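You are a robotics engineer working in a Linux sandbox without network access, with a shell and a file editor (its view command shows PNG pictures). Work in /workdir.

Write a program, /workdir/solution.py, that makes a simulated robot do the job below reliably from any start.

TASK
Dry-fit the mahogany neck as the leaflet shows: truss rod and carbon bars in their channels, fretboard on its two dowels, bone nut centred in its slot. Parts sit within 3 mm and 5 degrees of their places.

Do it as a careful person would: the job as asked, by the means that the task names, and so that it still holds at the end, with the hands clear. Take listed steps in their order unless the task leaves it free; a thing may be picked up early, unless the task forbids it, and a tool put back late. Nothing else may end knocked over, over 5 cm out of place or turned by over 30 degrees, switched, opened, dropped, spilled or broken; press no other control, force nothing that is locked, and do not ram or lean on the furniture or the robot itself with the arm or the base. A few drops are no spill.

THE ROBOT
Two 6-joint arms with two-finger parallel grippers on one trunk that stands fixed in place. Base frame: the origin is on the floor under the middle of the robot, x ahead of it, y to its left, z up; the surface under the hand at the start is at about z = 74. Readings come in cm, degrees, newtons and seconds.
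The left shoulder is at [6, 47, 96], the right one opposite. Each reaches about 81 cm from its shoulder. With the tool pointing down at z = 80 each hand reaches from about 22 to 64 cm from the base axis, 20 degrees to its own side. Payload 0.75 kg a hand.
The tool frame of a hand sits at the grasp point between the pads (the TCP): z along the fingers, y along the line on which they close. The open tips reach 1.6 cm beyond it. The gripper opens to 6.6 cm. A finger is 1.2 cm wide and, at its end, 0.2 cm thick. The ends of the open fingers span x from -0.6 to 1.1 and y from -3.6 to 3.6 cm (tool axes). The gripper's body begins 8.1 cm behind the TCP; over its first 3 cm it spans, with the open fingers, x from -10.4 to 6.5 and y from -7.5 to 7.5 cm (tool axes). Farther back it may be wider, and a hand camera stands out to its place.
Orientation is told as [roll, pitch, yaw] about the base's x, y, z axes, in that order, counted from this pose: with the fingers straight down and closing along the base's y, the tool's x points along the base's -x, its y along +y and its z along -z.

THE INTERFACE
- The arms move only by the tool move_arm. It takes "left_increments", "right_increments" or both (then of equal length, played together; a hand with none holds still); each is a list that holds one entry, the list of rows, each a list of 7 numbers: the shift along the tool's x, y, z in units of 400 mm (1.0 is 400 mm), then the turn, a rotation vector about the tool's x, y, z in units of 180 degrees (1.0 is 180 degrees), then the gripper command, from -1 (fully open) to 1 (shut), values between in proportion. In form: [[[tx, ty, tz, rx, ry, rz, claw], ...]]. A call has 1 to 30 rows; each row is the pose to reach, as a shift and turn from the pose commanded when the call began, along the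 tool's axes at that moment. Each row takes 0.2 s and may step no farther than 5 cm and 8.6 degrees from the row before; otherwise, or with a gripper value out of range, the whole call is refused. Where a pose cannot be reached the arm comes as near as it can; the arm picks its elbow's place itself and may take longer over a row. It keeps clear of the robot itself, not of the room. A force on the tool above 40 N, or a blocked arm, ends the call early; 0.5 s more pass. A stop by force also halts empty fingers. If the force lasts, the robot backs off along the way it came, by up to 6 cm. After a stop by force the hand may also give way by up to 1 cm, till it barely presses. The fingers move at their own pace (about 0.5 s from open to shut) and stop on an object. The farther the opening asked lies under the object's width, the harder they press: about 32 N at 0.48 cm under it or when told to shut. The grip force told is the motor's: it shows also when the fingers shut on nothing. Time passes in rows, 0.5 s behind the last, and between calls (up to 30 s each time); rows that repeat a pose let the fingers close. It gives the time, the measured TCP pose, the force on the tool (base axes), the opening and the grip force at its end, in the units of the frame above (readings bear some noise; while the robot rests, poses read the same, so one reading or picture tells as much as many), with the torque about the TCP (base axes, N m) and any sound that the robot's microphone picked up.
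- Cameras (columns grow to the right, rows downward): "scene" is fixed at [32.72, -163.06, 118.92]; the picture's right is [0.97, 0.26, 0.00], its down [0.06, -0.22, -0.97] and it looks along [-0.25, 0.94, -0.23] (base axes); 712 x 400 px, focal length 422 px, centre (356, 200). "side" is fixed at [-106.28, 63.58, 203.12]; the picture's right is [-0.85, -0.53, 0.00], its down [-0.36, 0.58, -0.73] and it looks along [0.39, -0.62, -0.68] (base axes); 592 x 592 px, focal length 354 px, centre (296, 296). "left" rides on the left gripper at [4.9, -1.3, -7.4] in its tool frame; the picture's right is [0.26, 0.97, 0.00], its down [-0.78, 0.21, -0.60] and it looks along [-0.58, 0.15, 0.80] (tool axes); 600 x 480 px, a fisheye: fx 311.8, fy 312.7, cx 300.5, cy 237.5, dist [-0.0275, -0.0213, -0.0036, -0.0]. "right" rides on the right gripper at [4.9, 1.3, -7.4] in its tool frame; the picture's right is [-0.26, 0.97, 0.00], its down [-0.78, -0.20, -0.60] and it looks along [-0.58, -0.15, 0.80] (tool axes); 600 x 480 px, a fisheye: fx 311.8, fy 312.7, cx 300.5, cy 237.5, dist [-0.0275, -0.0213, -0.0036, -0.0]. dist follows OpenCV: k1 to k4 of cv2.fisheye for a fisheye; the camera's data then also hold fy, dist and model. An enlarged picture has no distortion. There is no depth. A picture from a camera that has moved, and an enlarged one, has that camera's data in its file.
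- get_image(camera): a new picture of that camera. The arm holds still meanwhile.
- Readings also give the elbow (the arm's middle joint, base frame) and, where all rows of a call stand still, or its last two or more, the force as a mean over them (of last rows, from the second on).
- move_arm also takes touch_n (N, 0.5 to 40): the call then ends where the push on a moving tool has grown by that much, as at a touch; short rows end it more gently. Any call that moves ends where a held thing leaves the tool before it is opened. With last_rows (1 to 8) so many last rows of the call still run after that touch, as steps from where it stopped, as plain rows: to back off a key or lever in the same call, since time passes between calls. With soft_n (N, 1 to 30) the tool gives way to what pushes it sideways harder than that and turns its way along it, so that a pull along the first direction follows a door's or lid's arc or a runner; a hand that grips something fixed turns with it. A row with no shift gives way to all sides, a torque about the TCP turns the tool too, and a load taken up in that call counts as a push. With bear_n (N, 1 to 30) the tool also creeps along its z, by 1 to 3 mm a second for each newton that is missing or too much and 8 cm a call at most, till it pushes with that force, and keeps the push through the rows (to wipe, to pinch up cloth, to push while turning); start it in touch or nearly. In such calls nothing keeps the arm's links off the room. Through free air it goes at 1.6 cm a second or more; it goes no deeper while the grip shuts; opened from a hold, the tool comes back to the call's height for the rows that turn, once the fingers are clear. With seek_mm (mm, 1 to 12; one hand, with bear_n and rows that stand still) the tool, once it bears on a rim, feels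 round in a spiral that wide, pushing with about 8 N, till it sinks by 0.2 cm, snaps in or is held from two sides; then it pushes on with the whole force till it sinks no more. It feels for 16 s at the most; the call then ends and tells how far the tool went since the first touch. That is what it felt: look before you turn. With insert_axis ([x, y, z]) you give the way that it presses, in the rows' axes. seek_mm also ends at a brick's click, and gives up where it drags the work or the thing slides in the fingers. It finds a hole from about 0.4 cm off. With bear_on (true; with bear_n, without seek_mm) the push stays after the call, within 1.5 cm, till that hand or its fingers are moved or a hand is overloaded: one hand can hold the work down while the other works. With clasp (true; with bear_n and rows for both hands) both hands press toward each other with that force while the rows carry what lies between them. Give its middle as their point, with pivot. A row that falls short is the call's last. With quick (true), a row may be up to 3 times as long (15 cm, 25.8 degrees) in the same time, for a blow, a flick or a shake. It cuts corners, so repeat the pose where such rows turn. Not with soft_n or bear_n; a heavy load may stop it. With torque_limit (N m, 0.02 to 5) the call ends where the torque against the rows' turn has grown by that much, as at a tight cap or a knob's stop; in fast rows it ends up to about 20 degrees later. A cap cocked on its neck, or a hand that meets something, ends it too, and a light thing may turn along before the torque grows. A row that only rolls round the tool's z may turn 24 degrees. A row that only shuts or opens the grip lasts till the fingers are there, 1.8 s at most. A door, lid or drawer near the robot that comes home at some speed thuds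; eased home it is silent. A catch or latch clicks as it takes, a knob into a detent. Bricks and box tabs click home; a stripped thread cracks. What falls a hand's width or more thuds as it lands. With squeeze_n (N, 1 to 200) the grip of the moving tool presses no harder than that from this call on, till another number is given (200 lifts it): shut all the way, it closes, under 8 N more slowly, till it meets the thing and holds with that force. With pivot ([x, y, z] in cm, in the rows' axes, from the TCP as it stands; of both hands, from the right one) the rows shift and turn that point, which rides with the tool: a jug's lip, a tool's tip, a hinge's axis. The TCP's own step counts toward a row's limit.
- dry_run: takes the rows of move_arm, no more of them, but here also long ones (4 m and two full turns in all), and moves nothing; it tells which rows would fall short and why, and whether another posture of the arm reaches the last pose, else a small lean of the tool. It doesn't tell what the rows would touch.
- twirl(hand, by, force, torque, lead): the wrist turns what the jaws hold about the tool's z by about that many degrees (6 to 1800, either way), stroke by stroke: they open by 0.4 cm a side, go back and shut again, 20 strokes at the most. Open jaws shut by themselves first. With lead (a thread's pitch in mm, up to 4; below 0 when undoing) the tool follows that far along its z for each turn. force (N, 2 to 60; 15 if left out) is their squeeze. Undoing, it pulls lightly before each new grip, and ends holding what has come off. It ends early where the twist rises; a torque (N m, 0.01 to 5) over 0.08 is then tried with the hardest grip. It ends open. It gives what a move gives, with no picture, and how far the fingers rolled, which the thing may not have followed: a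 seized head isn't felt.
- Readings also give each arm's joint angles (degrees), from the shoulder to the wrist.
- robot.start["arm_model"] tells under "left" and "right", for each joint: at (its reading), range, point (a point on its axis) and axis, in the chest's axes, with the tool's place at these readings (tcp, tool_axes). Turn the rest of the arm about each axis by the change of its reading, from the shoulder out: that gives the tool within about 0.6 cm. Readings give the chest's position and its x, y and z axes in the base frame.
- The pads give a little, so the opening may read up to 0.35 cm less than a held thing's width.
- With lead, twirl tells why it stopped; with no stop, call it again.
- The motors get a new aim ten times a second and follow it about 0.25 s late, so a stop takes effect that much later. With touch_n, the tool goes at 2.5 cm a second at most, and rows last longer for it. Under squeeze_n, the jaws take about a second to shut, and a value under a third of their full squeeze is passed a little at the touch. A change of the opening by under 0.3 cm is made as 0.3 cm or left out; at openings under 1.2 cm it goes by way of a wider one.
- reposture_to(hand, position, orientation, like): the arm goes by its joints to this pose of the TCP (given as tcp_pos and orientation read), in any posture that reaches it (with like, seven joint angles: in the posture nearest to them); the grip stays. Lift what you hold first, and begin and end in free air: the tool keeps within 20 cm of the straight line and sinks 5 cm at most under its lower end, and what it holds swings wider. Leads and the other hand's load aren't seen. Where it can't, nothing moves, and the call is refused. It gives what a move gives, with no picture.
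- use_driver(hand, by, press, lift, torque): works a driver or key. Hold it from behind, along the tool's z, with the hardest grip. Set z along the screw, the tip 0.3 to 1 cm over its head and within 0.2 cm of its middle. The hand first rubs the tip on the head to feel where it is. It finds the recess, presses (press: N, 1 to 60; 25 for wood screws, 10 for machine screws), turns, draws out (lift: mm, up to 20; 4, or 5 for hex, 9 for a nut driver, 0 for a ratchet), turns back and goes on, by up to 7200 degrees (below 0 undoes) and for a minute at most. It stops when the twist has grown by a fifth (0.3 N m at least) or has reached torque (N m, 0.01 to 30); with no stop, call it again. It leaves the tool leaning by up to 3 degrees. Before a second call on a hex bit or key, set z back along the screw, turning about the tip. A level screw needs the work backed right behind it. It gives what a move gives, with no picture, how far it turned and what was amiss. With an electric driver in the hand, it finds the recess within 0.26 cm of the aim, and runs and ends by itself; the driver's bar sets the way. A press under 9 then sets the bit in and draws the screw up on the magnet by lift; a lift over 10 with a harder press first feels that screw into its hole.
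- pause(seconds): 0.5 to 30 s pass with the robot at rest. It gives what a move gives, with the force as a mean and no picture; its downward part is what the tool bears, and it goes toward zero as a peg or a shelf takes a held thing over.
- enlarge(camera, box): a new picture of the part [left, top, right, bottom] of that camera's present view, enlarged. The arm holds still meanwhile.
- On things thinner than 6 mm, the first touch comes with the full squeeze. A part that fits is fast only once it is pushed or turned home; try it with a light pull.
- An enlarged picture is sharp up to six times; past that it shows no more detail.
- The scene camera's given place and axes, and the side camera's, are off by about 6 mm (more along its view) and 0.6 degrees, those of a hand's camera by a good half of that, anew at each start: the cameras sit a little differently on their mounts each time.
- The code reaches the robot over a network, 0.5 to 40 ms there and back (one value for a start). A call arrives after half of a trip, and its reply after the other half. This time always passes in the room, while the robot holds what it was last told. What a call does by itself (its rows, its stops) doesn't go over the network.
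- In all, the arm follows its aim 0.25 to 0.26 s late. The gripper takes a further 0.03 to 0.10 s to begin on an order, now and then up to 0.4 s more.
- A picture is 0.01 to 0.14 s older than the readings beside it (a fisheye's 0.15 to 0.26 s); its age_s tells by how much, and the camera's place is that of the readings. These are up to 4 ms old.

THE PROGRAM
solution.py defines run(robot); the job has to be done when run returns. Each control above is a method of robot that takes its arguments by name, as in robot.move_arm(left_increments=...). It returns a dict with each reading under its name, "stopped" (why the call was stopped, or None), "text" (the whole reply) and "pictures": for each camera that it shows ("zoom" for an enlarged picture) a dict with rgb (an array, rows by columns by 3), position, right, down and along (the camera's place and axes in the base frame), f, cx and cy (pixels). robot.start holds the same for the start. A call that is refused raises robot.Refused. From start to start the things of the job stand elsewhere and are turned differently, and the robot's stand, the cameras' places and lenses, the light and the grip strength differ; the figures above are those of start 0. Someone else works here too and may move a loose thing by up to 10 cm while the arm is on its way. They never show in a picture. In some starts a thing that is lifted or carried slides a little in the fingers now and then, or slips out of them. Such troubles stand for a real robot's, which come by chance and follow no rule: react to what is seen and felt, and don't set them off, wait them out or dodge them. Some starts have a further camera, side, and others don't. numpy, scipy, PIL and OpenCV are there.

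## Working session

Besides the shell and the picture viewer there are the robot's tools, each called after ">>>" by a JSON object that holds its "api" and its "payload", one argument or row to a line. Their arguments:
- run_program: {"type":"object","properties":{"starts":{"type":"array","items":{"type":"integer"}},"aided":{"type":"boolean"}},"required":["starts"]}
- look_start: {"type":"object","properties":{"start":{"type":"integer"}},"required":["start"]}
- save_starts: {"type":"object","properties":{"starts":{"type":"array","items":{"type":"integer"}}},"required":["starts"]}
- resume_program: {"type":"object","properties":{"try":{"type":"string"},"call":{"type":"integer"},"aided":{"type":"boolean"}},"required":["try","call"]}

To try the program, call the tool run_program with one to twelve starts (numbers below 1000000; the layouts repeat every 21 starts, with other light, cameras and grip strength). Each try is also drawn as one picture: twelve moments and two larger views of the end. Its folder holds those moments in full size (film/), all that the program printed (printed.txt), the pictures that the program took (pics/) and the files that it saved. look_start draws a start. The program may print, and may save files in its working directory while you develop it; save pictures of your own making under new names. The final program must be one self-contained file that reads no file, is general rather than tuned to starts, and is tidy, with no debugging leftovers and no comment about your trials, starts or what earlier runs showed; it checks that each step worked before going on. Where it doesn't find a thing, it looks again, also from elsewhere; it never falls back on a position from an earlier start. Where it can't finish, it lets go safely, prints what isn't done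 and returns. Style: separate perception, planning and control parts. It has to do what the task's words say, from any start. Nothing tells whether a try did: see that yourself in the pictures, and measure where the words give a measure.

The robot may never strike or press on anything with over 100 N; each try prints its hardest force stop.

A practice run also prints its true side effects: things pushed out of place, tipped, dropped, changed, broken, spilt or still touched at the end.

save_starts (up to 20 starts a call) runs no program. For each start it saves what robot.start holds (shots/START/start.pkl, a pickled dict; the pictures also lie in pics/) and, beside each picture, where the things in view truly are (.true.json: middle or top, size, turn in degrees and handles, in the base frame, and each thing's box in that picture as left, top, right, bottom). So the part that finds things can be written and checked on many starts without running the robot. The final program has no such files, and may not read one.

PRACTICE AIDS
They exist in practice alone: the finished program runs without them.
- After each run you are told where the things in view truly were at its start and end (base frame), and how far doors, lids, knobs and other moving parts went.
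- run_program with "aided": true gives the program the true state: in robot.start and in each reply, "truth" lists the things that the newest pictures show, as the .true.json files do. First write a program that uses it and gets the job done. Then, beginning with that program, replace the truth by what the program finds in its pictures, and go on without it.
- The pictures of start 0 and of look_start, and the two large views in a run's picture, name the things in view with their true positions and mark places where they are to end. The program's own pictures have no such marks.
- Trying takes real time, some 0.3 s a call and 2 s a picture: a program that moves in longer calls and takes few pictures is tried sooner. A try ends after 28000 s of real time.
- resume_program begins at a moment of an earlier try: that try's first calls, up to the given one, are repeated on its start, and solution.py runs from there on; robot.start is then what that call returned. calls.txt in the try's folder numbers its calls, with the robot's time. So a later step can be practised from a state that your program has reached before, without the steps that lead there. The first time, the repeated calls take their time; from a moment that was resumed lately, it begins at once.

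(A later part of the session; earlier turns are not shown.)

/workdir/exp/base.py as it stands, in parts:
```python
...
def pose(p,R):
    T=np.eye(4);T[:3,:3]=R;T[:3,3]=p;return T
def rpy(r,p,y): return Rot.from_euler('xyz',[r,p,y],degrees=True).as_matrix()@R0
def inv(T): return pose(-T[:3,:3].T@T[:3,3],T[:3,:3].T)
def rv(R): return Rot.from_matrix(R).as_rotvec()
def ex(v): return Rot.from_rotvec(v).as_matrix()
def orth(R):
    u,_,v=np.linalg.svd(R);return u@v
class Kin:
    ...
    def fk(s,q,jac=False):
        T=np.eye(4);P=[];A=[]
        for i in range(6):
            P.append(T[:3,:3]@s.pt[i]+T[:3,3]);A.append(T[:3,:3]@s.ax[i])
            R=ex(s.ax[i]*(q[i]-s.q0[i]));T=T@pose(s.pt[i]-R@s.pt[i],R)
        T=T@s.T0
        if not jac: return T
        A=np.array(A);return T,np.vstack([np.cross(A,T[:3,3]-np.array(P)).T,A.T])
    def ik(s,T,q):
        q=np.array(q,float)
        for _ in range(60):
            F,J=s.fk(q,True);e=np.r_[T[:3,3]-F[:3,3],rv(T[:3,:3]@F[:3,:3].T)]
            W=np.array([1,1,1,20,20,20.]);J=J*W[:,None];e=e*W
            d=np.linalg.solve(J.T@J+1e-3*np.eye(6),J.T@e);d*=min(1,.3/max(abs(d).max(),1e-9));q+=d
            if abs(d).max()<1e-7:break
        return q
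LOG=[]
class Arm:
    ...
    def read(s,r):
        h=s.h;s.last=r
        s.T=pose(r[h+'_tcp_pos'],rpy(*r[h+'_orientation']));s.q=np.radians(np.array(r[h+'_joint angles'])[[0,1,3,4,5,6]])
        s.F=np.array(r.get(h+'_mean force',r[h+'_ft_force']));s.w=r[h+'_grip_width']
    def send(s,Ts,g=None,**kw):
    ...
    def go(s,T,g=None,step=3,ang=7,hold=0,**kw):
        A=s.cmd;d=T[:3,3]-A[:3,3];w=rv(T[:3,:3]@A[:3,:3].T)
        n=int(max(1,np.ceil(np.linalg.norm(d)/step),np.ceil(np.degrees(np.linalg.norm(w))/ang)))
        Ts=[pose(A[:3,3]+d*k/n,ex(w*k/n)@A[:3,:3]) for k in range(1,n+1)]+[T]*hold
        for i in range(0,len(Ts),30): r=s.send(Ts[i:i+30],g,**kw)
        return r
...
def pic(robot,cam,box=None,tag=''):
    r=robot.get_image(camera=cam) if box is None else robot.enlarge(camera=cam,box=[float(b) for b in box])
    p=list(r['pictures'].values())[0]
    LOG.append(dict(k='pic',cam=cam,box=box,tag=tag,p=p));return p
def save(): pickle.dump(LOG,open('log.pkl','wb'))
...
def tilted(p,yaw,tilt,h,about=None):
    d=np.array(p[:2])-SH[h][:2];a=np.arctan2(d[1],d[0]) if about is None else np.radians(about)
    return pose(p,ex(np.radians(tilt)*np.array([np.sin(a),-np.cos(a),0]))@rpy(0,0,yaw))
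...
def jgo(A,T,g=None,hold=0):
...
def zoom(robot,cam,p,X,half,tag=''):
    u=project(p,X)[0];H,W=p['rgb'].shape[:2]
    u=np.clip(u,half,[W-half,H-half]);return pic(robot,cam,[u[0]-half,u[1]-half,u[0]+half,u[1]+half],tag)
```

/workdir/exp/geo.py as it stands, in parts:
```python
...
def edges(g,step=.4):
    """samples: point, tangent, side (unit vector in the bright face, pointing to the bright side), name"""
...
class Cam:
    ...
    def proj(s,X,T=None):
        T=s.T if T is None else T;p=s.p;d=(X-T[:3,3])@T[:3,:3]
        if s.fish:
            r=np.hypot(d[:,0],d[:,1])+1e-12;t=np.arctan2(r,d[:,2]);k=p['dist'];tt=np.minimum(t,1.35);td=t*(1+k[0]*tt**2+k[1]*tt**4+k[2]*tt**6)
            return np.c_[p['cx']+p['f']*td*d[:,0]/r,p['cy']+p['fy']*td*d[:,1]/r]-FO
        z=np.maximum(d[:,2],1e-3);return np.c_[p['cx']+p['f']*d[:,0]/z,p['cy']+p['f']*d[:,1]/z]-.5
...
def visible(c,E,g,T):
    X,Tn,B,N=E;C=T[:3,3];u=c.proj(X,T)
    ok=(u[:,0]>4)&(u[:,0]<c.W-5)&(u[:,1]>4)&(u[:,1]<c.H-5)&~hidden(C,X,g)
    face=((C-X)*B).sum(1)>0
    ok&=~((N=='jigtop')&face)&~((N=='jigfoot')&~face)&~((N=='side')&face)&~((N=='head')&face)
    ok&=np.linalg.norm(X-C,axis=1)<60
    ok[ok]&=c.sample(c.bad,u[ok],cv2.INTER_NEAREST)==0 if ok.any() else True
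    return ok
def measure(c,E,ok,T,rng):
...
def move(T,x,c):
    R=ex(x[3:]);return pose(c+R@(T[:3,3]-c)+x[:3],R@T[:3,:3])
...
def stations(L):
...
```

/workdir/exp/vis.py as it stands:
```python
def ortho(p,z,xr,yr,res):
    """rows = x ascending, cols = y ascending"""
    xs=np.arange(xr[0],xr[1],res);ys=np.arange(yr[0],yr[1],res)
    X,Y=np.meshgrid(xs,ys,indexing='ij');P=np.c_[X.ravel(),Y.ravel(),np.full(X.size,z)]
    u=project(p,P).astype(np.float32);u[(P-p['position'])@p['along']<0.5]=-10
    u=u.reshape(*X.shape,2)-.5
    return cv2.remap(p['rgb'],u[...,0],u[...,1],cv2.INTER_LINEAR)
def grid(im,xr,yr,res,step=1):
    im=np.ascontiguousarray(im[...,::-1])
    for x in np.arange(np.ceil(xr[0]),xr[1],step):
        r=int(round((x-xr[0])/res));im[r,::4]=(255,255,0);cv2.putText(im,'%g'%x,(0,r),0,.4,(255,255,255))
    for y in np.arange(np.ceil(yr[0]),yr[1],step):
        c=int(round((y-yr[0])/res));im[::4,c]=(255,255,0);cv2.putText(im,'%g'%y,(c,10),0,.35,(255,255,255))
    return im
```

View /workdir/v/a.jpg

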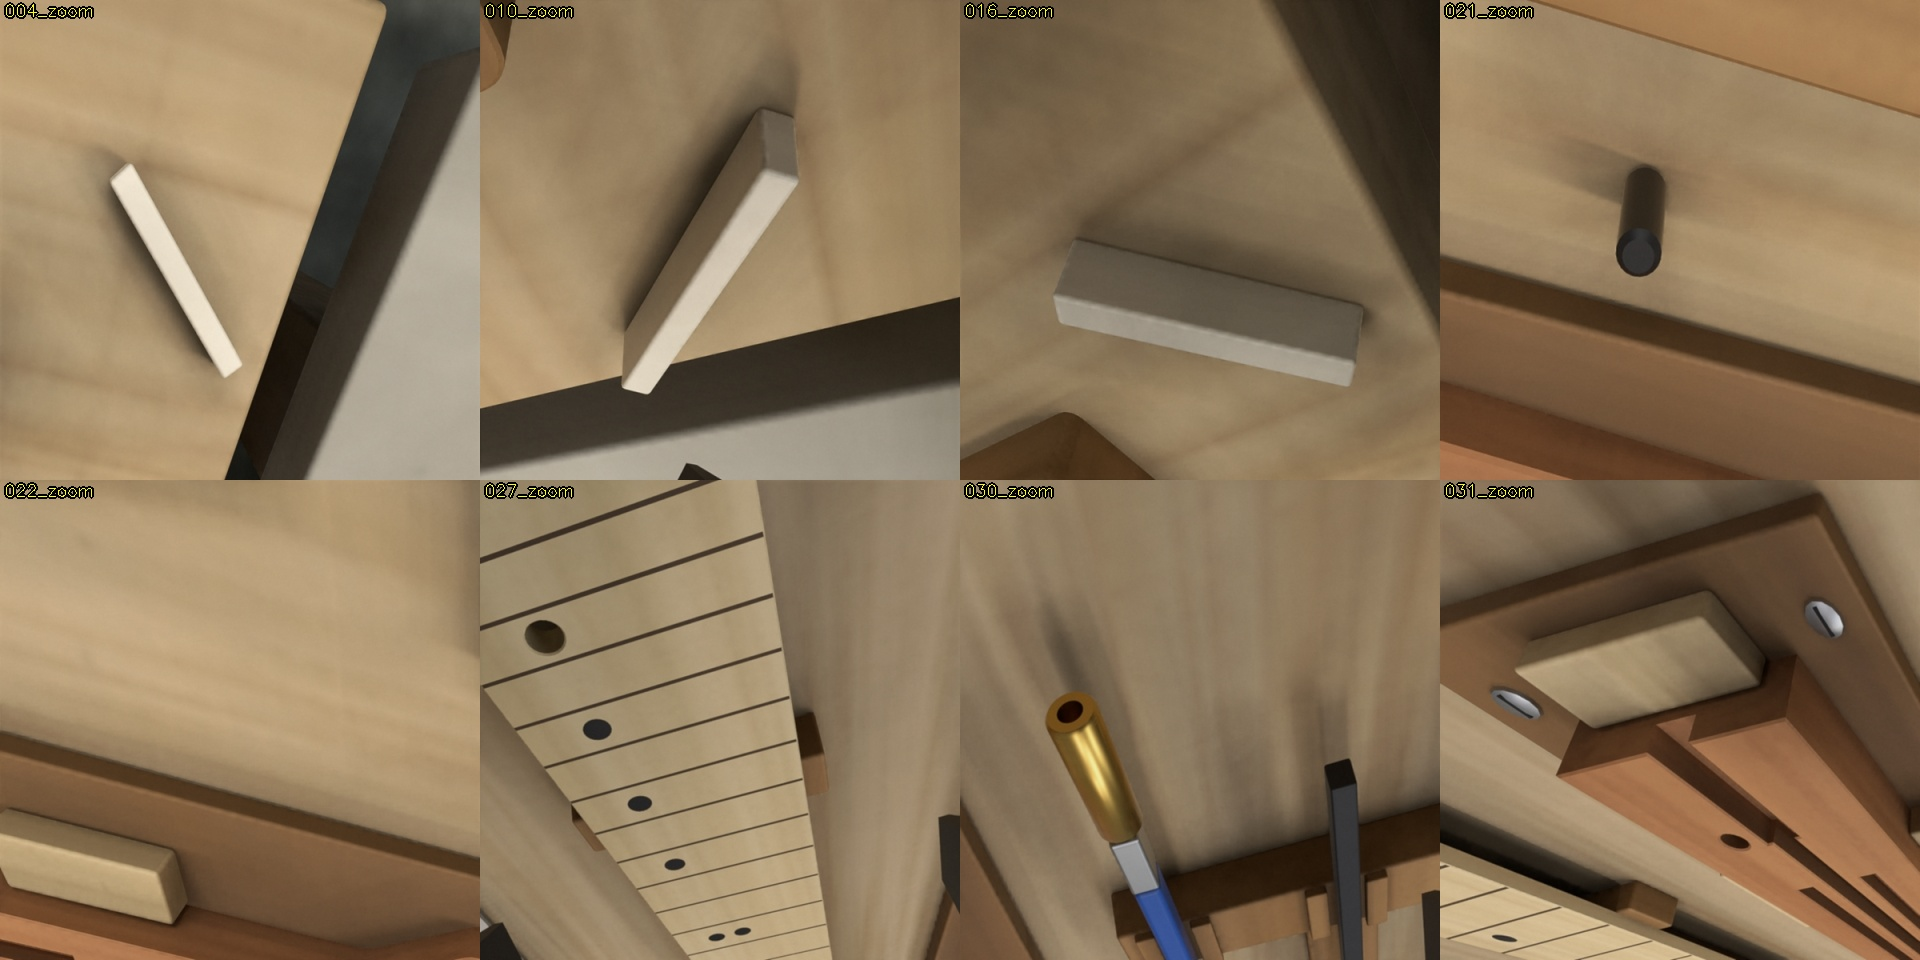

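```bash
cd /workdir; cat > exp/ba.py <<'E'
for f in ('base','vis','geo'):exec(open(f'exp/{f}.py').read())
L=pickle.load(open('runs/005_start3/log.pkl','rb'));S=stations(L);g=dict(G0);g['be1']=35.4;g['be0']=-25;E=edges(g)
Ts=pickle.load(open('/tmp/poses.pkl','rb'))
free=[k for k in g if k not in('top','heel','slot0','su2','sv0','sv1')]
for outer,rng in enumerate([6,4,3,2,1.5,1.2,1]):
    E=edges(g);dE=[(edges({**g,k:g[k]+1e-3})[0]-E[0])/1e-3 for k in free]
    H=np.eye(len(free))*4.;b=np.zeros(len(free));keep=[];allr=[];alln=[]
    for i,s in enumerate(S):
        T=Ts[i];rs=[];Jp=[];Jg=[]
        for c in s['cams']:
            ok=visible(c,E,g,T)
            if ok.sum()<4:continue
            k,u,n,a=measure(c,E,ok,T,max(2.5,rng*c.f/312*(1 if c.fish else .7)));X=E[0][k];sc=(312/c.f)**.7
            f=lambda X,T:((c.proj(X,T)-u)*n).sum(1)*sc
            r=f(X,T);rs.append(r);allr.append(r);alln.append(E[3][k])
            Jp.append(np.array([(f(X,move(T,e*1e-4,T[:3,3]))-r)/1e-4 for e in np.eye(6)]).T)
            JX=np.array([(f(X+e*1e-4,T)-r)/1e-4 for e in np.eye(3)]).T
            Jg.append(np.array([(JX*d[k]).sum(1) for d in dE]).T)
        r=np.concatenate(rs);Jp=np.vstack(Jp);Jg=np.vstack(Jg);sg=max(.25,rng*.3);w=1/(1+(r/sg)**2)/sg**2
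        A=Jp.T@(Jp*w[:,None])+np.diag([10]*3+[1e3]*3);B=Jp.T@(Jg*w[:,None]);Ai=np.linalg.inv(A);bp=Jp.T@(w*r)
        H+=Jg.T@(Jg*w[:,None])-B.T@Ai@B;b+=Jg.T@(w*r)-B.T@Ai@bp;keep.append((Ai,B,bp))
    dg=-np.linalg.solve(H,b)
    for k,d in zip(free,dg):g[k]+=d
    for i,(Ai,B,bp) in enumerate(keep):Ts[i]=move(Ts[i],-Ai@(bp+B@dg),Ts[i][:3,3])
    allr=np.concatenate(allr);alln=np.concatenate(alln);print(outer,np.median(abs(allr)))
print({k:round(float(v),3) for k,v in g.items()})
for n in np.unique(alln):r=allr[alln==n];print(n,len(r),'%.2f %.2f'%(np.median(r),np.median(abs(r))),end=' | ')
pickle.dump((g,Ts),open('exp/ba.pkl','wb'))
E
python3 exp/ba.py
```

```text
0 0.25254784043147155
1 0.1801826561056524
2 0.1701492768836024
3 0.166048022762348
4 0.16159154424661748
5 0.15760165165959475
6 0.15463970759419754
{'top': 3.1, 'heel': -32.05, 'hw0': 2.906, 'hw1': 2.163, 'slot0': 14.95, 'slot1': 15.594, 'end': 16.345, 'pk': -28.742, 'pkw': 0.52, 'cw': 0.324, 'cend': 11.013, 'su': 1.153, 'sw': 0.284, 's0': -26.652, 's1': 9.514, 'du': 1.251, 'd0': -29.212, 'd1': 13.15, 'dr': 0.278, 'hz': 2.337, 'tu': 2.011, 't0': 21.375, 't1': 25.202, 't2': 29.028, 'tr': 0.46, 'jw': 4.991, 'j0': -34.045, 'j1': 34.035, 'jz': 0.889, 'bz': 2.028, 'ba0': -27.08, 'ba1': -23.062, 'bau': 4.275, 'bai': 2.835, 'bb0': 7.92, 'bb1': 11.934, 'bbu': 3.735, 'bbi': 2.276, 'hb': -33.409, 'hbw': 2.187, 'eb': 33.796, 'ebi': 32.077, 'ebw': 1.497, 'hA': 19.878, 'hAw': 3.715, 'hB': 30.297, 'hBw': 3.152, 'hC': 17.141, 'hCw': 2.342, 'be0': -25.701, 'be1': 36.053, 'su2': 3.8, 'sv0': -32.4, 'sv1': 32.4}
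bench 676 0.01 0.12 | block 3454 0.02 0.19 | blockin 32 -0.01 0.07 | cchan 7691 0.08 0.18 | cend 206 0.05 0.20 | dhole 983 0.03 0.16 | end 346 0.00 0.23 | head 1232 0.04 0.18 | heel 207 0.00 0.30 | jigfoot 5709 0.01 0.13 | jigtop 7540 0.00 0.12 | pocket 307 0.06 0.21 | schan 14234 0.04 0.15 | send 553 0.04 0.21 | side 4140 0.06 0.14 | slot 900 0.03 0.23 | tuner 3563 0.06 0.22 | 
```

```bash
cd /workdir; cat > exp/arm_fit.py <<'E'
for f in ('base','vis','geo'):exec(open(f'exp/{f}.py').read())
from scipy.optimize import least_squares
L=pickle.load(open('runs/005_start3/log.pkl','rb'));S=stations(L);g,Ts=pickle.load(open('exp/ba.pkl','rb'));st=L[0]['s']
def links(kin,q):
    T=np.eye(4);P=[];A=[]
    for i in range(6):
        P.append(T[:3,:3]@kin.pt[i]+T[:3,3]);A.append(T[:3,:3]@kin.ax[i]);R=ex(kin.ax[i]*(q[i]-kin.q0[i]));T=T@pose(kin.pt[i]-R@kin.pt[i],R)
    return np.array(P),np.array(A),T@kin.T0
def grav(kin,q):
    P,A,T=links(kin,q);m=[(.8,(P[1]+P[2])/2+.2*(P[2]-P[1]),1),(.35,(P[2]+P[3])/2,2),(.4,(P[3]+P[4])/2,3),(.1,P[5],4),(.65,T[:3,3]-11*T[:3,2]-1.0*T[:3,0],5)]
    return np.array([sum(np.cross(c-P[j],[0,0,-9.81*mm])@A[j] for mm,c,k in m if k>=j) for j in range(6)])/100
for h in('right','left'):
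    kin=Kin(st['arm_model'][h],np.array(st['chest position']));D=[]
    prev=None
    for s,T in zip(S,Ts):
        if s['h']!=h:continue
        r=s['mv']['r'];q=np.radians(np.array(r[h+'_joint angles'])[[0,1,3,4,5,6]]);Tr=pose(r[h+'_tcp_pos'],rpy(*r[h+'_orientation']))
        D.append(dict(q=q,Tc=s['cams'][0].T,T=pose(T[:3,3]+[48,-20.4,74],T[:3,:3]),X=inv(Tr)@s['cams'][0].T,dq=np.sign(q-prev) if prev is not None else 0*q));prev=q
    X=np.mean([d['X'] for d in D],0);X[:3,:3]=orth(X[:3,:3]);print(h,'mount',X[:3,3],np.std([d['X'][:3,3] for d in D],0))
    for d in D:d['q']=kin.ik(d['Tc']@inv(X),d['q']);d['tau']=grav(kin,d['q'])
    print('tau range',np.min([d['tau'] for d in D],0),np.max([d['tau'] for d in D],0))
    def feats(d,mode):
        F=[np.eye(6)]
        if 'g' in mode:F.append(np.diag(d['tau'])[:,1:5])
        if 'b' in mode:F.append(np.diag(d['dq']))
        if 's' in mode:F.append(np.diag(np.tanh(d['tau']/.05))[:,3:6])
        if 'l' in mode:F.append(np.diag(d['q']-D[0]['q']))
        if 'e' in mode:F+= [np.diag(np.sin(d['q'])),np.diag(np.cos(d['q']))]
        return np.hstack(F)
    for mode in('','g','gb','gs','gl','gB','gbs','gbsl','gbse','gbslB'):
        def res(x,full=False):
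            M=X@pose(x[:3],ex(np.radians(x[3:6])));B=pose(x[6:9],ex(np.radians(np.r_[x[9:11],0]))) if 'B' in mode else np.eye(4);o=[]
            for d in D:
                T=B@kin.fk(d['q']+np.radians(feats(d,mode)@x[11:]))@M
                Tt,Td=T@inv(X),d['T']@inv(X)
                o.append(np.r_[Tt[:3,3]-Td[:3,3],np.degrees(rv(T[:3,:3]@d['T'][:3,:3].T))*.4])
            if full:return np.array(o)
            return np.r_[np.ravel(o),x[:6]*.1,x[6:11]*.05,x[11:]*.01]
        x=least_squares(res,np.zeros(11+feats(D[0],mode).shape[1]),loss='soft_l1',f_scale=.05).x;r=res(x,True)
        print(mode.ljust(6),'med',np.median(abs(r),0)*[1,1,1,2.5,2.5,2.5],'rms',r.std(0)*[1,1,1,2.5,2.5,2.5])
        if mode in('g','gbs','gbslB'):print('     mount',x[:6],'base',x[6:11],'off',x[11:17],'rest',x[17:])
E
python3 exp/arm_fit.py
```

```text
right mount [ 4.806  1.317 -7.434] [0.029 0.043 0.017]
tau range [ 0.     2.059  2.657 -0.065  0.041 -0.03 ] [0.    8.613 3.792 0.055 0.414 0.021]
       med [0.039 0.056 0.07  0.109 0.139 0.065] rms [0.103 0.128 0.122 0.321 0.247 0.115]
g      med [0.044 0.069 0.049 0.126 0.105 0.063] rms [0.092 0.13  0.099 0.332 0.249 0.115]
     mount [-0.137 -0.297 -0.287  0.111 -0.202 -0.139] base [-0.  0. -0. -0.  0.] off [ 1.442 -0.745  0.948 -3.171 -1.645 -0.749] rest [ 0.08  -0.035 -0.177 -0.074]
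gb     med [0.047 0.056 0.043 0.111 0.1   0.061] rms [0.09  0.121 0.097 0.32  0.25  0.11 ]
gs     med [0.046 0.071 0.049 0.123 0.109 0.068] rms [0.089 0.13  0.099 0.331 0.253 0.111]
gl     med [0.037 0.059 0.053 0.108 0.105 0.053] rms [0.09  0.11  0.105 0.292 0.237 0.099]
gB     med [0.039 0.03  0.042 0.07  0.129 0.048] rms [0.069 0.072 0.093 0.281 0.216 0.098]
gbs    med [0.051 0.059 0.044 0.113 0.109 0.056] rms [0.088 0.122 0.097 0.319 0.254 0.107]
     mount [-0.132 -0.332 -0.232  0.113 -0.212 -0.146] base [-0. -0. -0. -0. -0.] off [ 1.424 -1.008  0.789 -3.176 -1.724 -0.765] rest [ 0.108  0.015  3.474 -0.406  0.038 -0.027  0.027 -0.054 -0.033 -0.007 -0.237  0.223 -0.005]
gbsl   med [0.041 0.058 0.04  0.106 0.114 0.053] rms [0.09  0.111 0.102 0.295 0.241 0.093]
gbse   med [0.044 0.057 0.042 0.1   0.088 0.078] rms [0.094 0.102 0.094 0.295 0.246 0.106]
gbslB  med [0.035 0.028 0.04  0.066 0.109 0.033] rms [0.076 0.069 0.085 0.282 0.207 0.084]
     mount [-0.146 -0.379 -0.176  0.143 -0.122 -0.091] base [-0.751 -0.28  -0.431 -0.31   0.169] off [ 0.853 -0.371 -1.066 -2.911 -0.845 -1.447] rest [ 0.007  0.254 -0.338 -2.52   0.015 -0.014  0.011  0.005  0.016 -0.004 -0.078  0.241 -0.236  0.019  0.032 -0.255 -0.158 -1.301  0.108]
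left mount [ 4.831 -1.291 -7.363] [0.017 0.024 0.017]
tau range [ 0.     5.237  3.162 -0.087  0.057 -0.031] [0.    9.399 3.949 0.057 0.423 0.034]
       med [0.033 0.063 0.044 0.069 0.098 0.047] rms [0.085 0.078 0.053 0.095 0.261 0.06 ]
g      med [0.035 0.066 0.042 0.082 0.089 0.043] rms [0.086 0.076 0.054 0.095 0.261 0.058]
     mount [ 0.351 -0.059 -0.116 -0.07   0.146  0.071] base [-0.  0.  0.  0. -0.] off [ 0.782  0.631 -0.256 -2.621  0.359  0.253] rest [-0.012 -0.03  -0.259 -0.252]
gb     med [0.032 0.051 0.043 0.078 0.099 0.038] rms [0.072 0.066 0.061 0.105 0.266 0.061]
gs     med [0.034 0.064 0.043 0.079 0.091 0.052] rms [0.086 0.077 0.054 0.094 0.257 0.059]
gl     med [0.029 0.038 0.042 0.074 0.099 0.048] rms [0.061 0.049 0.061 0.1   0.245 0.066]
gB     med [0.027 0.028 0.027 0.055 0.116 0.05 ] rms [0.073 0.043 0.052 0.086 0.252 0.057]
gbs    med [0.03  0.047 0.042 0.086 0.113 0.039] rms [0.072 0.065 0.06  0.106 0.263 0.062]
     mount [ 0.363 -0.074 -0.097 -0.09   0.14   0.066] base [-0. -0.  0.  0.  0.] off [ 0.791  0.65  -0.57  -2.62   1.024  0.262] rest [-0.013  0.039 -1.725 -0.182  0.015  0.059  0.104 -0.01   0.021 -0.006  0.124 -0.623 -0.053]
gbsl   med [0.032 0.033 0.045 0.082 0.102 0.056] rms [0.058 0.046 0.062 0.1   0.242 0.065]
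gbse   med [0.031 0.03  0.03  0.079 0.09  0.056] rms [0.055 0.043 0.049 0.094 0.247 0.068]
gbslB  med [0.023 0.027 0.03  0.058 0.095 0.049] rms [0.058 0.034 0.048 0.086 0.236 0.064]
     mount [ 0.371 -0.21   0.006 -0.14   0.077  0.02 ] base [ 0.309  0.279 -0.145  0.23  -0.043] off [ 0.881 -1.679  0.339 -2.544  0.649  0.344] rest [ 0.176 -0.074 -1.09  -0.247  0.008  0.018  0.038 -0.008  0.054  0.007  0.043 -0.239 -0.034  0.189 -0.479  0.21  -0.255 -0.02  -0.009]
```

```bash
cd /workdir
cat > /tmp/a.py <<'E'
for f in ('base','vis','geo'):exec(open(f'exp/{f}.py').read())
L=pickle.load(open('runs/005_start3/log.pkl','rb'));S=stations(L);g,Ts=pickle.load(open('exp/ba.pkl','rb'))
def P(i,j):
    p=dict(S[i]['cams'][j].p);T=Ts[i];p.update(position=T[:3,3],right=T[:3,0],down=T[:3,1],along=T[:3,2]);return p
def o(i,js,z,xr,yr,res,step):
    im=ortho(P(i,0),z,xr,yr,res)
    for j in js:
        a=ortho(P(i,j),z,xr,yr,res);m=cv2.erode((a.sum(2)>0).astype(np.uint8),np.ones((5,5)))>0;im[m]=a[m]
    print(i,Ts[i][:3,3]);return grid(im,xr,yr,res,step)
a=o(0,[1,2],3.1,(-3,3),(-32.5,-23.5),.01,.5);b=o(34,[1],3.1,(-3,3),(8.5,17.5),.01,.5)
c=o(0,[3],2.0,(9,18),(-36,-18),.02,1);d=o(34,[3],2.0,(7,16),(-2,16),.02,1)
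cv2.imwrite('v/a.jpg',np.vstack([np.hstack([a,b]),np.hstack([c,d])]))
E
python3 /tmp/a.py
```

```text
0 [ -9.33  -26.27   23.671]
34 [-9.323 19.162 21.055]
0 [ -9.33  -26.27   23.671]
34 [-9.323 19.162 21.055]
```

View /workdir/v/a.jpg

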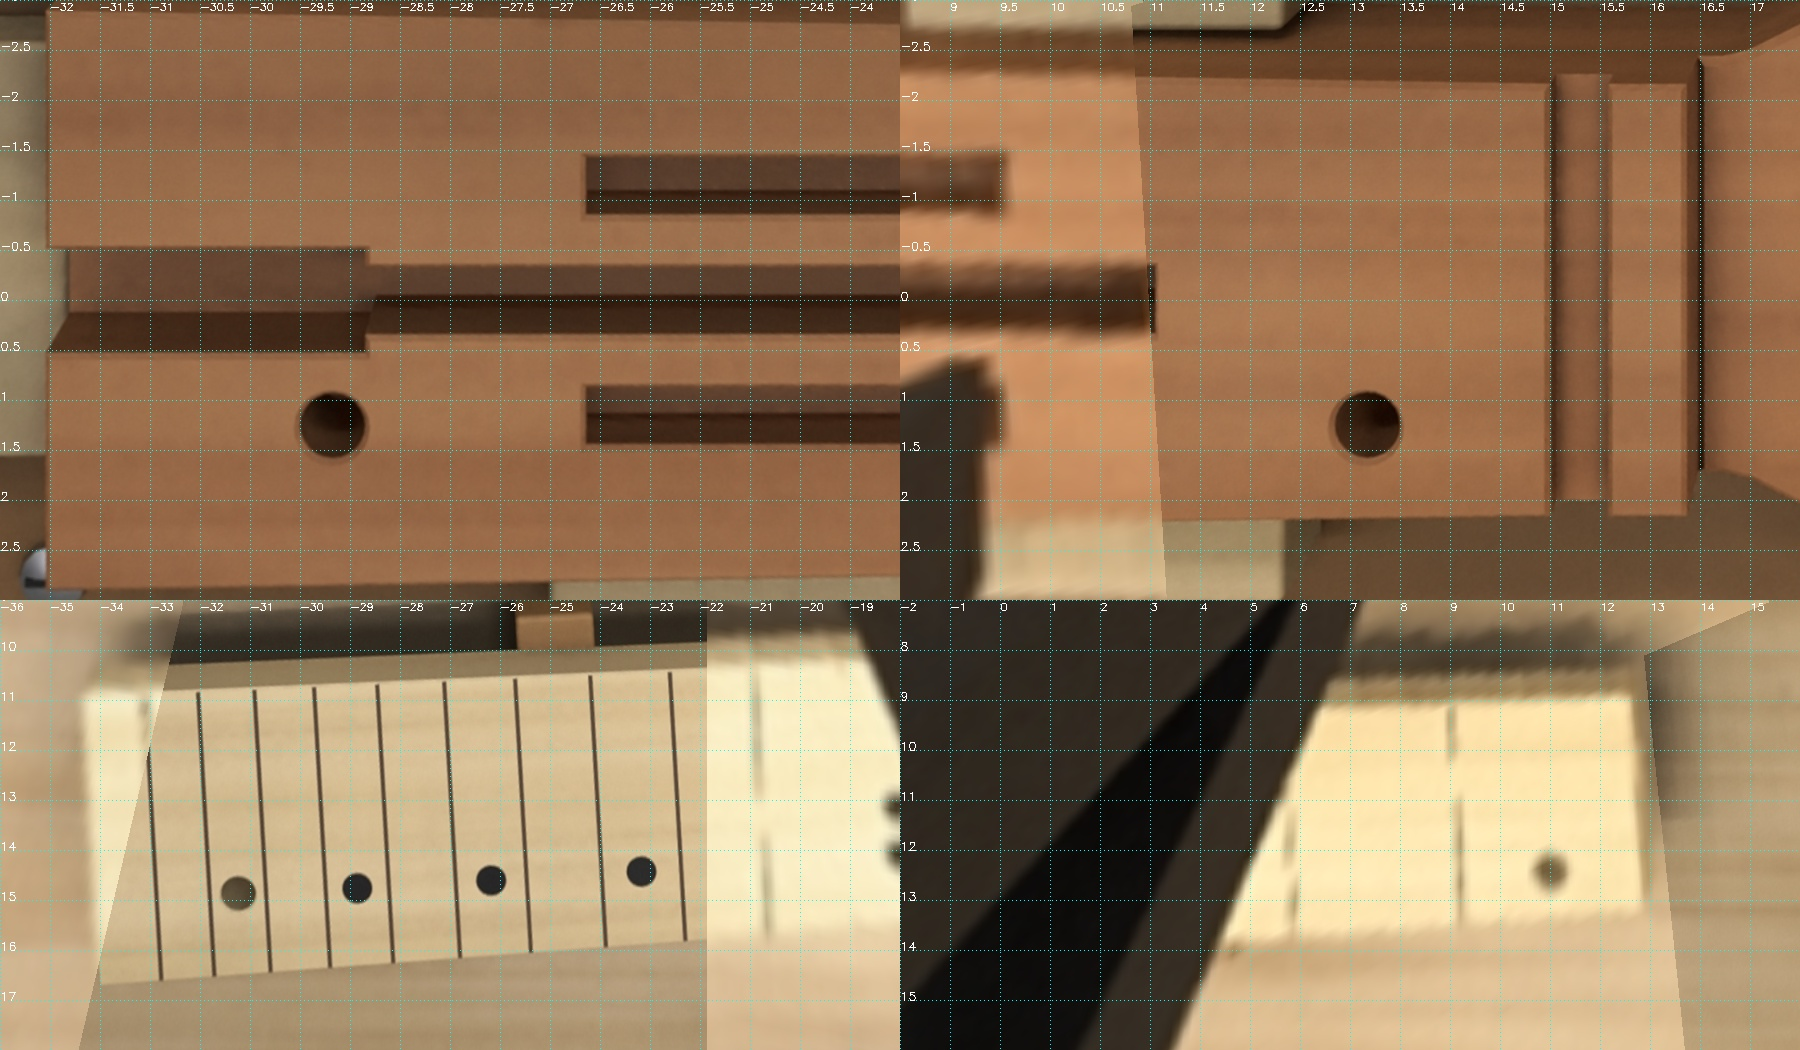

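```bash
cd /workdir; cat > exp/e4.py <<'E'
def est(a):
    q=a.q.copy();W=np.r_[[1/.008]*3,[1/np.radians(.045)]*3];w=1/np.radians(.045)
    for _ in range(2):
        F,J=a.kin.fk(q,True);e=np.r_[a.T[:3,3]-F[:3,3],rv(a.T[:3,:3]@F[:3,:3].T)]
        q+=np.linalg.lstsq(np.vstack([J*W[:,None],np.eye(6)*w]),np.r_[e*W,(a.q-q)*w],rcond=None)[0]
    return q
def run(robot):
    R=Arm(robot,'right')
    T=tilted([50,-25,86],90,10,'right',90);jgo(R,T);q0=R.qc.copy();fk=R.kin.fk;rad=np.radians;deg=np.degrees
    lag=[]
    for s in(1,-1,1,-1):
        R.send([fk(q0-rad(1.5*s))]*3+[fk(q0)]*2);lag.append(deg(q0-est(R)))
        F=R.last['right_mean force'];J=R.kin.fk(R.q,True)[1];print('lag',lag[-1],J.T@np.r_[np.array(F)/100,R.last['right_torque']])
    b=rad(np.mean(lag,0));f=(lag[0]+lag[2]-lag[1]-lag[3])/4;print('bias',deg(b),'fric',f)
    R.send([fk(est(R)+b)]*3)
    for i in range(3):q=est(R);R.send([R.cmd]*3);print('still',deg(est(R)-q))
    for n in(1,2):
      for A in np.arange(.2,1.5,.15):
        o=[]
        for s in(1,-1):
            q=est(R);R.send([fk(q+b+s*rad(f+A))]*n+[fk(q+b)]);o.append(deg(est(R)-q)*s);R.send([fk(est(R)+b)])
        print('pulse',n,'%.2f'%A,o[0].round(2),o[1].round(2))
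    for A in np.arange(.1,1.2,.1):
        o=[]
        for s in(1,-1):
            q=est(R);R.send([fk(q+b+s*rad(f+A))]);o.append(deg(est(R)-q)*s);R.send([fk(est(R)+b)])
        print('step %.2f'%A,o[0].round(2),o[1].round(2))
    rng=np.random.default_rng(0)
    for dec,n in((.75,8),(.87,14)):
      for rep in range(6):
        q=est(R)+rad(rng.uniform(-.5,.5,6));R.send([fk(q+b+rad(f+.4*dec**k*2-.0)*(-1)**k*.9) for k in range(n)]+[fk(q+b)]);print('dither',deg(est(R)-q).round(2),R.T[:3,3]-fk(q)[:3,3])
E
cat exp/base.py exp/e4.py > solution.py
```

```text
(no output)
```

>>> {"api": "run_program", "payload": {
  "starts": [3]
}}

```text
start 3: the program crashed; ended at 5 s after 2 calls; force stops 0; side effects: none; picture: runs/007_start3/film.png
truly, at the start (base frame, cm): blue truss rod middle [37.6, -26.8, 75.8], turned -83.0 degrees; carbon bar middle [29.3, -27.8, 75.7], turned -83.0 degrees; carbon bar middle [33.5, -27.3, 75.7], turned -83.0 degrees; dotted fretboard middle [60.4, -31.2, 75.7], turned -87.0 degrees; black dowel middle [53.9, -1.7, 74.9], turned -90.0 degrees; black dowel middle [41.4, 2.2, 74.9], turned 89.0 degrees; bone top nut middle [29.3, 12.9, 74.6], turned 49.0 degrees; dowel block middle [34.5, 4.0, 75.0], turned -90.0 degrees; rod rest middle [33.5, -27.3, 74.8], turned -83.0 degrees; mahogany neck middle [48.0, -20.4, 76.0], turned -90.0 degrees; brown pickup box lid flap middle [44.5, 26.2, 74.1], turned to 0.0 degrees (shut 90.0, open 0.0); fretboard rest middle [60.4, -31.2, 74.7], turned -87.0 degrees; gold speed knob middle [38.5, -62.3, 76.5], turned 90.0 degrees; gold speed knob middle [32.7, -62.3, 76.5], turned 90.0 degrees; thumbwheel post middle [44.3, -62.5, 76.5], turned 90.0 degrees; brown pickup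 box right lid wing middle [33.3, 35.7, 74.1], turned to 0.0 degrees (shut 90.0, open 0.0)
truly, at the end (base frame, cm): blue truss rod middle [37.6, -26.8, 75.8], turned -83.0 degrees; carbon bar middle [29.3, -27.8, 75.7], turned -83.0 degrees; carbon bar middle [33.5, -27.3, 75.7], turned -83.0 degrees; dotted fretboard middle [60.4, -31.2, 75.7], turned -87.0 degrees; black dowel middle [53.9, -1.7, 74.9], turned -90.0 degrees; black dowel middle [41.4, 2.2, 74.9], turned 89.0 degrees; bone top nut middle [29.3, 12.9, 74.6], turned 49.0 degrees; mahogany neck middle [48.0, -20.4, 76.0], turned -90.0 degrees; fretboard rest middle [60.4, -31.2, 74.7], turned -87.0 degrees; rod rest middle [33.5, -27.3, 74.8], turned -83.0 degrees; dowel block middle [34.5, 4.0, 75.0], turned -90.0 degrees; neck leaflet middle [80.9, -21.9, 87.3], turned -94.0 degrees; brown pickup box lid flap middle [44.5, 26.2, 74.1], turned to 0.0 degrees (shut 90.0, open 0.0); brown pickup box right lid wing middle [33.3, 35.7, 74.1], turned to 0.0 degrees (shut 90.0, open 0.0); brown pickup box lid middle [44.5, 36.0, 74.1], turned to 0.0 degrees (shut 90.0, open 0.0); hardware board middle [45.5, -67.5, 75.4], turned -90.0 degrees
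truly, parts that move: brown pickup box lid flap turns from 90 (shut) to 0 (open) degrees: 0 at the start, 0 to 0 on the way, 0 at the end; brown pickup box right lid wing turns from 90 (shut) to 0 (open) degrees: 0 at the start, 0 to 0 on the way, 0 at the end; brown pickup box lid turns from 90 (shut) to 0 (open) degrees: 0 at the start, 0 to 0 on the way, 0 at the end
Traceback (most recent call last):
  File "solution.py", line 104, in run
    F=R.last['right_mean force'];J=R.kin.fk(R.q,True)[1];print('lag',lag[-1],J.T@np.r_[np.array(F)/100,R.last['right_torque']])
      ~~~~~~^^^^^^^^^^^^^^^^^^^^
KeyError: 'right_mean force'
```

```bash
cd /workdir; head -22 runs/007_start3/printed.txt
```

```text
Traceback (most recent call last):
  File "solution.py", line 104, in run
    F=R.last['right_mean force'];J=R.kin.fk(R.q,True)[1];print('lag',lag[-1],J.T@np.r_[np.array(F)/100,R.last['right_torque']])
      ~~~~~~^^^^^^^^^^^^^^^^^^^^
KeyError: 'right_mean force'
```

```bash
cd /workdir; sed -i "s/F=R.last\['right_mean force'\]/F=R.F/" exp/e4.py; cat exp/base.py exp/e4.py > solution.py; cat >> solution.py <<'E'
import sys
sys.stdout=open('out.txt','w',buffering=1)
E
```

```text
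(no output)
```

>>> {"api": "run_program", "payload": {
  "starts": [13]
}}

```text
start 13: the program ran to its end; ended at 145 s after 137 calls; force stops 0; side effects: none; picture: runs/008_start13/film.png
truly, at the start (base frame, cm): blue truss rod middle [33.5, -13.0, 75.8], turned -90.0 degrees; carbon bar middle [25.1, -13.0, 75.7], turned -90.0 degrees; carbon bar middle [29.3, -13.0, 75.7], turned -90.0 degrees; dotted fretboard middle [54.7, -10.6, 75.7], turned -90.0 degrees; black dowel middle [34.4, 10.6, 74.9], turned -82.0 degrees; black dowel middle [36.1, -6.3, 74.9], turned 133.0 degrees; bone top nut middle [50.1, -4.8, 74.6], turned 116.0 degrees; dowel block middle [29.5, 19.0, 75.0], turned -90.0 degrees; mahogany neck middle [43.0, -5.4, 76.0], turned -90.0 degrees; rod rest middle [29.3, -13.0, 74.8], turned -90.0 degrees; gold speed knob middle [33.5, -47.3, 76.5], turned 90.0 degrees; thumbwheel post middle [39.3, -47.5, 76.5], turned 90.0 degrees; gold speed knob middle [27.7, -47.3, 76.5], turned 90.0 degrees; tailpiece stud middle [44.5, -47.5, 76.3], turned 90.0 degrees; fretboard rest middle [54.7, -10.6, 74.7], turned -90.0 degrees; cream switch tip middle [33.5, -52.5, 77.0], turned 90.0 degrees
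truly, at the end (base frame, cm): blue truss rod middle [33.5, -13.0, 75.8], turned -90.0 degrees; carbon bar middle [25.1, -13.0, 75.7], turned -90.0 degrees; carbon bar middle [29.3, -13.0, 75.7], turned -90.0 degrees; dotted fretboard middle [54.7, -10.6, 75.7], turned -90.0 degrees; black dowel middle [34.4, 10.6, 74.9], turned -82.0 degrees; black dowel middle [36.1, -6.3, 74.9], turned 133.0 degrees; bone top nut middle [50.1, -4.8, 74.6], turned 116.0 degrees; fretboard rest middle [54.7, -10.6, 74.7], turned -90.0 degrees; mahogany neck middle [43.0, -5.4, 76.0], turned -90.0 degrees; tailpiece stud middle [44.5, -47.5, 76.3], turned 90.0 degrees; rod rest middle [29.3, -13.0, 74.8], turned -90.0 degrees; gold speed knob middle [33.5, -47.3, 76.5], turned 90.0 degrees; dowel block middle [29.5, 19.0, 75.0], turned -90.0 degrees; tailpiece stud middle [44.5, -52.5, 76.3], turned 90.0 degrees; brass-saddled bridge middle [49.3, -52.5, 76.4], turned 0.0 degrees; stop tailpiece middle [53.9, -52.5, 76.5], turned 0.0 degrees
```

```bash
cd /workdir; cat runs/008_start13/out.txt
```

```text
lag [ 0.106  0.092  0.747  0.096 -0.447  0.329] [ 0.764 -1.163 -0.669  0.192 -0.012 -0.109]
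lag [-0.151 -1.217 -0.205 -0.614 -0.447 -0.138] [ 0.057  1.713  0.977 -0.02   0.068  0.043]
lag [ 0.158  0.151  0.49  -0.262  0.076  0.109] [ 0.07  -0.87  -1.003  0.078 -0.389  0.016]
lag [-0.187 -1.467  0.2   -0.452 -0.607  0.039] [ 0.24   1.573  0.356  0.139 -0.338  0.07 ]
bias [-0.018 -0.61   0.308 -0.308 -0.356  0.085] fric [0.151 0.732 0.311 0.225 0.171 0.134]
still [ 0.005 -0.    -0.019  0.003 -0.001  0.003]
still [-0.    -0.011 -0.001  0.     0.007  0.001]
still [-0.009 -0.059  0.055 -0.021 -0.022  0.001]
pulse 1 0.20 [-0.01  0.05  0.04  0.18  0.09 -0.01] [-0.01  0.    0.02  0.08 -0.02  0.07]
pulse 1 0.35 [-0.01  0.01  0.02  0.21 -0.   -0.01] [0.02 0.06 0.02 0.11 0.22 0.18]
pulse 1 0.50 [ 0.06  0.    0.31  0.25  0.12 -0.01] [ 0.1   0.06 -0.13 -0.02  0.37  0.31]
pulse 1 0.65 [ 0.18 -0.    0.48 -0.06  0.05  0.07] [ 0.12  0.25  0.18 -0.08  0.02  0.2 ]
pulse 1 0.80 [ 0.21  0.3   0.25 -0.13  0.02  0.14] [0.24 0.38 0.12 0.5  0.13 0.15]
pulse 1 0.95 [0.34 0.23 0.45 0.32 0.2  0.09] [0.28 0.47 0.31 0.51 0.2  0.15]
pulse 1 1.10 [ 0.44  0.52  0.27 -0.15  0.23  0.4 ] [0.44 0.68 0.17 0.1  0.11 0.18]
pulse 1 1.25 [ 0.52  0.4   0.53 -0.11  0.32  0.52] [ 0.44  0.84 -0.34 -0.    0.32  0.48]
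pulse 1 1.40 [ 0.5   0.44  0.56 -0.14 -0.01  0.51] [ 0.33  1.   -0.19  0.19  0.69  0.31]
pulse 2 0.20 [-0.    0.13  0.12 -0.07  0.26  0.1 ] [0.05 0.17 0.08 0.12 0.17 0.13]
pulse 2 0.35 [ 0.04  0.12  0.35 -0.1  -0.01  0.11] [ 0.19  0.42 -0.05  0.14  0.37  0.38]
pulse 2 0.50 [ 0.29  0.44  0.23 -0.1   0.02  0.07] [0.29 0.64 0.17 0.12 0.08 0.3 ]
pulse 2 0.65 [ 0.48  0.44  0.64 -0.09 -0.04  0.24] [0.28 0.76 0.06 0.14 0.54 0.1 ]
pulse 2 0.80 [ 0.51  0.48  0.43 -0.09  0.23  0.32] [0.42 0.93 0.12 0.13 0.37 0.45]
pulse 2 0.95 [ 0.49  0.61  0.61 -0.06  0.02  0.23] [0.34 0.9  0.16 0.07 0.47 0.38]
pulse 2 1.10 [ 0.43  0.74  0.49 -0.04 -0.02  0.19] [0.42 1.08 0.01 0.07 0.49 0.47]
pulse 2 1.25 [ 0.42  0.39  0.99 -0.04 -0.21  0.28] [0.29 0.91 0.25 0.08 0.15 0.5 ]
pulse 2 1.40 [ 0.46  0.74  0.42 -0.08  0.13  0.42] [0.31 0.9  0.19 0.11 0.36 0.45]
step 0.10 [0.   0.1  0.03 0.31 0.1  0.01] [ 0.03 -0.01  0.14  0.1   0.13  0.08]
step 0.20 [0.02 0.05 0.34 0.33 0.03 0.05] [ 0.06  0.31 -0.01  0.15  0.44  0.16]
step 0.30 [0.03 0.06 0.46 0.32 0.24 0.04] [ 0.16  0.6  -0.02  0.24  0.78  0.32]
step 0.40 [0.25 0.41 0.27 0.42 0.49 0.11] [ 0.33  0.59 -0.05  0.23  0.65  0.41]
step 0.50 [0.38 0.23 0.71 0.48 0.37 0.14] [0.14 0.74 0.13 0.87 0.72 0.41]
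step 0.60 [0.37 0.49 0.46 0.56 0.69 0.2 ] [0.3  0.86 0.14 0.85 0.93 0.48]
step 0.70 [0.63 0.41 0.91 0.56 0.53 0.8 ] [0.54 0.75 0.7  0.9  0.57 0.56]
step 0.80 [0.58 0.5  1.03 0.71 0.68 0.68] [0.76 1.05 0.23 0.88 1.22 1.03]
step 0.90 [0.7  0.87 0.8  0.86 0.92 0.83] [0.87 0.99 0.81 0.89 0.89 1.09]
step 1.00 [1.01 0.77 0.97 0.8  0.98 1.09] [0.73 1.09 0.89 1.19 0.88 0.92]
step 1.10 [1.13 1.   1.07 0.94 1.12 1.29] [0.92 1.42 0.55 1.21 1.39 1.07]
dither [ 0.16 -0.01  0.36 -0.23 -0.14 -0.01] [-0.184 -0.002 -0.18 ]
dither [ 0.03 -0.24  0.27  0.05 -0.13 -0.09] [-0.085 -0.002  0.062]
dither [-0.02  0.02  0.22 -0.21 -0.36 -0.08] [ 0.018 -0.083 -0.117]
dither [ 0.09 -0.04  0.37 -0.1  -0.45 -0.11] [-0.076  0.008 -0.134]
dither [-0.01 -0.17  0.24 -0.01 -0.27  0.1 ] [-0.011 -0.027  0.035]
dither [ 0.16  0.02  0.31 -0.16 -0.14  0.02] [-0.17   0.013 -0.169]
dither [ 0.04 -0.23  0.19  0.16 -0.27 -0.27] [-0.016  0.072  0.105]
dither [ 0.03 -0.18  0.12 -0.06 -0.25 -0.07] [0.034 0.021 0.098]
dither [ 0.07 -0.3   0.24 -0.11  0.01 -0.08] [-0.1   -0.013  0.12 ]
dither [ 0.06 -0.13  0.24  0.07 -0.49 -0.02] [0.014 0.068 0.01 ]
dither [ 0.1  -0.04  0.17 -0.25 -0.19  0.12] [-0.039 -0.007 -0.049]
dither [ 0.02 -0.17  0.13  0.05 -0.15 -0.35] [-0.01   0.027  0.081]
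```

```bash
cd /workdir
cat > exp/e5.py <<'E'
def run(robot):
    for h,s in(('right',-1),('left',1)):
        a=Arm(robot,h);jgo(a,tilted([38,-20 if s<0 else 10,86],0,0,h),hold=3)
        for w in(6.6,5.2,3.8,2.4,1.2,.5):
            a.go(a.cmd,1-w/3.3,hold=4);p=pic(robot,h,tag='f');LOG[-1]['w']=a.w;LOG[-1]['T']=a.T
            if w>2:
                for k in(-1,1):zoom(robot,h,p,(a.T@[0,k*w/2,1.,1])[:3],55,'f');LOG[-1]['w']=a.w;LOG[-1]['T']=a.T;LOG[-1]['side']=k
            else:zoom(robot,h,p,(a.T@[0,0,1.,1])[:3],55,'f');LOG[-1]['w']=a.w;LOG[-1]['T']=a.T;LOG[-1]['side']=0
        jgo(a,tilted([30,40*s,100],0,0,h))
    save()
E
cat exp/base.py exp/e5.py > solution.py
```

```text
(no output)
```

>>> {"api": "run_program", "payload": {
  "starts": [13]
}}

```text
start 13: the program ran to its end; ended at 31 s after 48 calls; force stops 0; side effects: none; picture: runs/009_start13/film.png
truly, at the start (base frame, cm): blue truss rod middle [33.5, -13.0, 75.8], turned -90.0 degrees; carbon bar middle [25.1, -13.0, 75.7], turned -90.0 degrees; carbon bar middle [29.3, -13.0, 75.7], turned -90.0 degrees; dotted fretboard middle [54.7, -10.6, 75.7], turned -90.0 degrees; black dowel middle [34.4, 10.6, 74.9], turned -82.0 degrees; black dowel middle [36.1, -6.3, 74.9], turned 133.0 degrees; bone top nut middle [50.1, -4.8, 74.6], turned 116.0 degrees; dowel block middle [29.5, 19.0, 75.0], turned -90.0 degrees; mahogany neck middle [43.0, -5.4, 76.0], turned -90.0 degrees; rod rest middle [29.3, -13.0, 74.8], turned -90.0 degrees; gold speed knob middle [33.5, -47.3, 76.5], turned 90.0 degrees; thumbwheel post middle [39.3, -47.5, 76.5], turned 90.0 degrees; gold speed knob middle [27.7, -47.3, 76.5], turned 90.0 degrees; tailpiece stud middle [44.5, -47.5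, 76.3], turned 90.0 degrees; fretboard rest middle [54.7, -10.6, 74.7], turned -90.0 degrees; cream switch tip middle [33.5, -52.5, 77.0], turned 90.0 degrees
truly, at the end (base frame, cm): blue truss rod middle [33.5, -13.0, 75.8], turned -90.0 degrees; carbon bar middle [25.1, -13.0, 75.7], turned -90.0 degrees; carbon bar middle [29.3, -13.0, 75.7], turned -90.0 degrees; dotted fretboard middle [54.7, -10.6, 75.7], turned -90.0 degrees; black dowel middle [34.4, 10.6, 74.9], turned -82.0 degrees; black dowel middle [36.1, -6.3, 74.9], turned 133.0 degrees; bone top nut middle [50.1, -4.8, 74.6], turned 116.0 degrees; gold speed knob middle [27.7, -47.3, 76.5], turned 90.0 degrees; gold speed knob middle [33.5, -47.3, 76.5], turned 90.0 degrees; thumbwheel post middle [39.3, -47.5, 76.5], turned 90.0 degrees; cream switch tip middle [33.5, -52.5, 77.0], turned 90.0 degrees; gold speed knob middle [27.7, -52.5, 76.5], turned 90.0 degrees; brown pickup box lid flap middle [39.5, 41.2, 74.1], turned to 0.0 degrees (shut 90.0, open 0.0); brown pickup box right lid wing middle [28.2, 50.7, 74.1], turned to 0.0 degrees (shut 90.0, open 0.0); thumbwheel post middle [39.3, -52.5, 76.5], turned 90.0 degrees; tailpiece stud middle [44.5, -47.5, 76.3], turned 90.0 degrees
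truly, parts that move: brown pickup box lid flap turns from 90 (shut) to 0 (open) degrees: 0 at the start, 0 to 0 on the way, 0 at the end; brown pickup box right lid wing turns from 90 (shut) to 0 (open) degrees: 0 at the start, 0 to 0 on the way, 0 at the end
```

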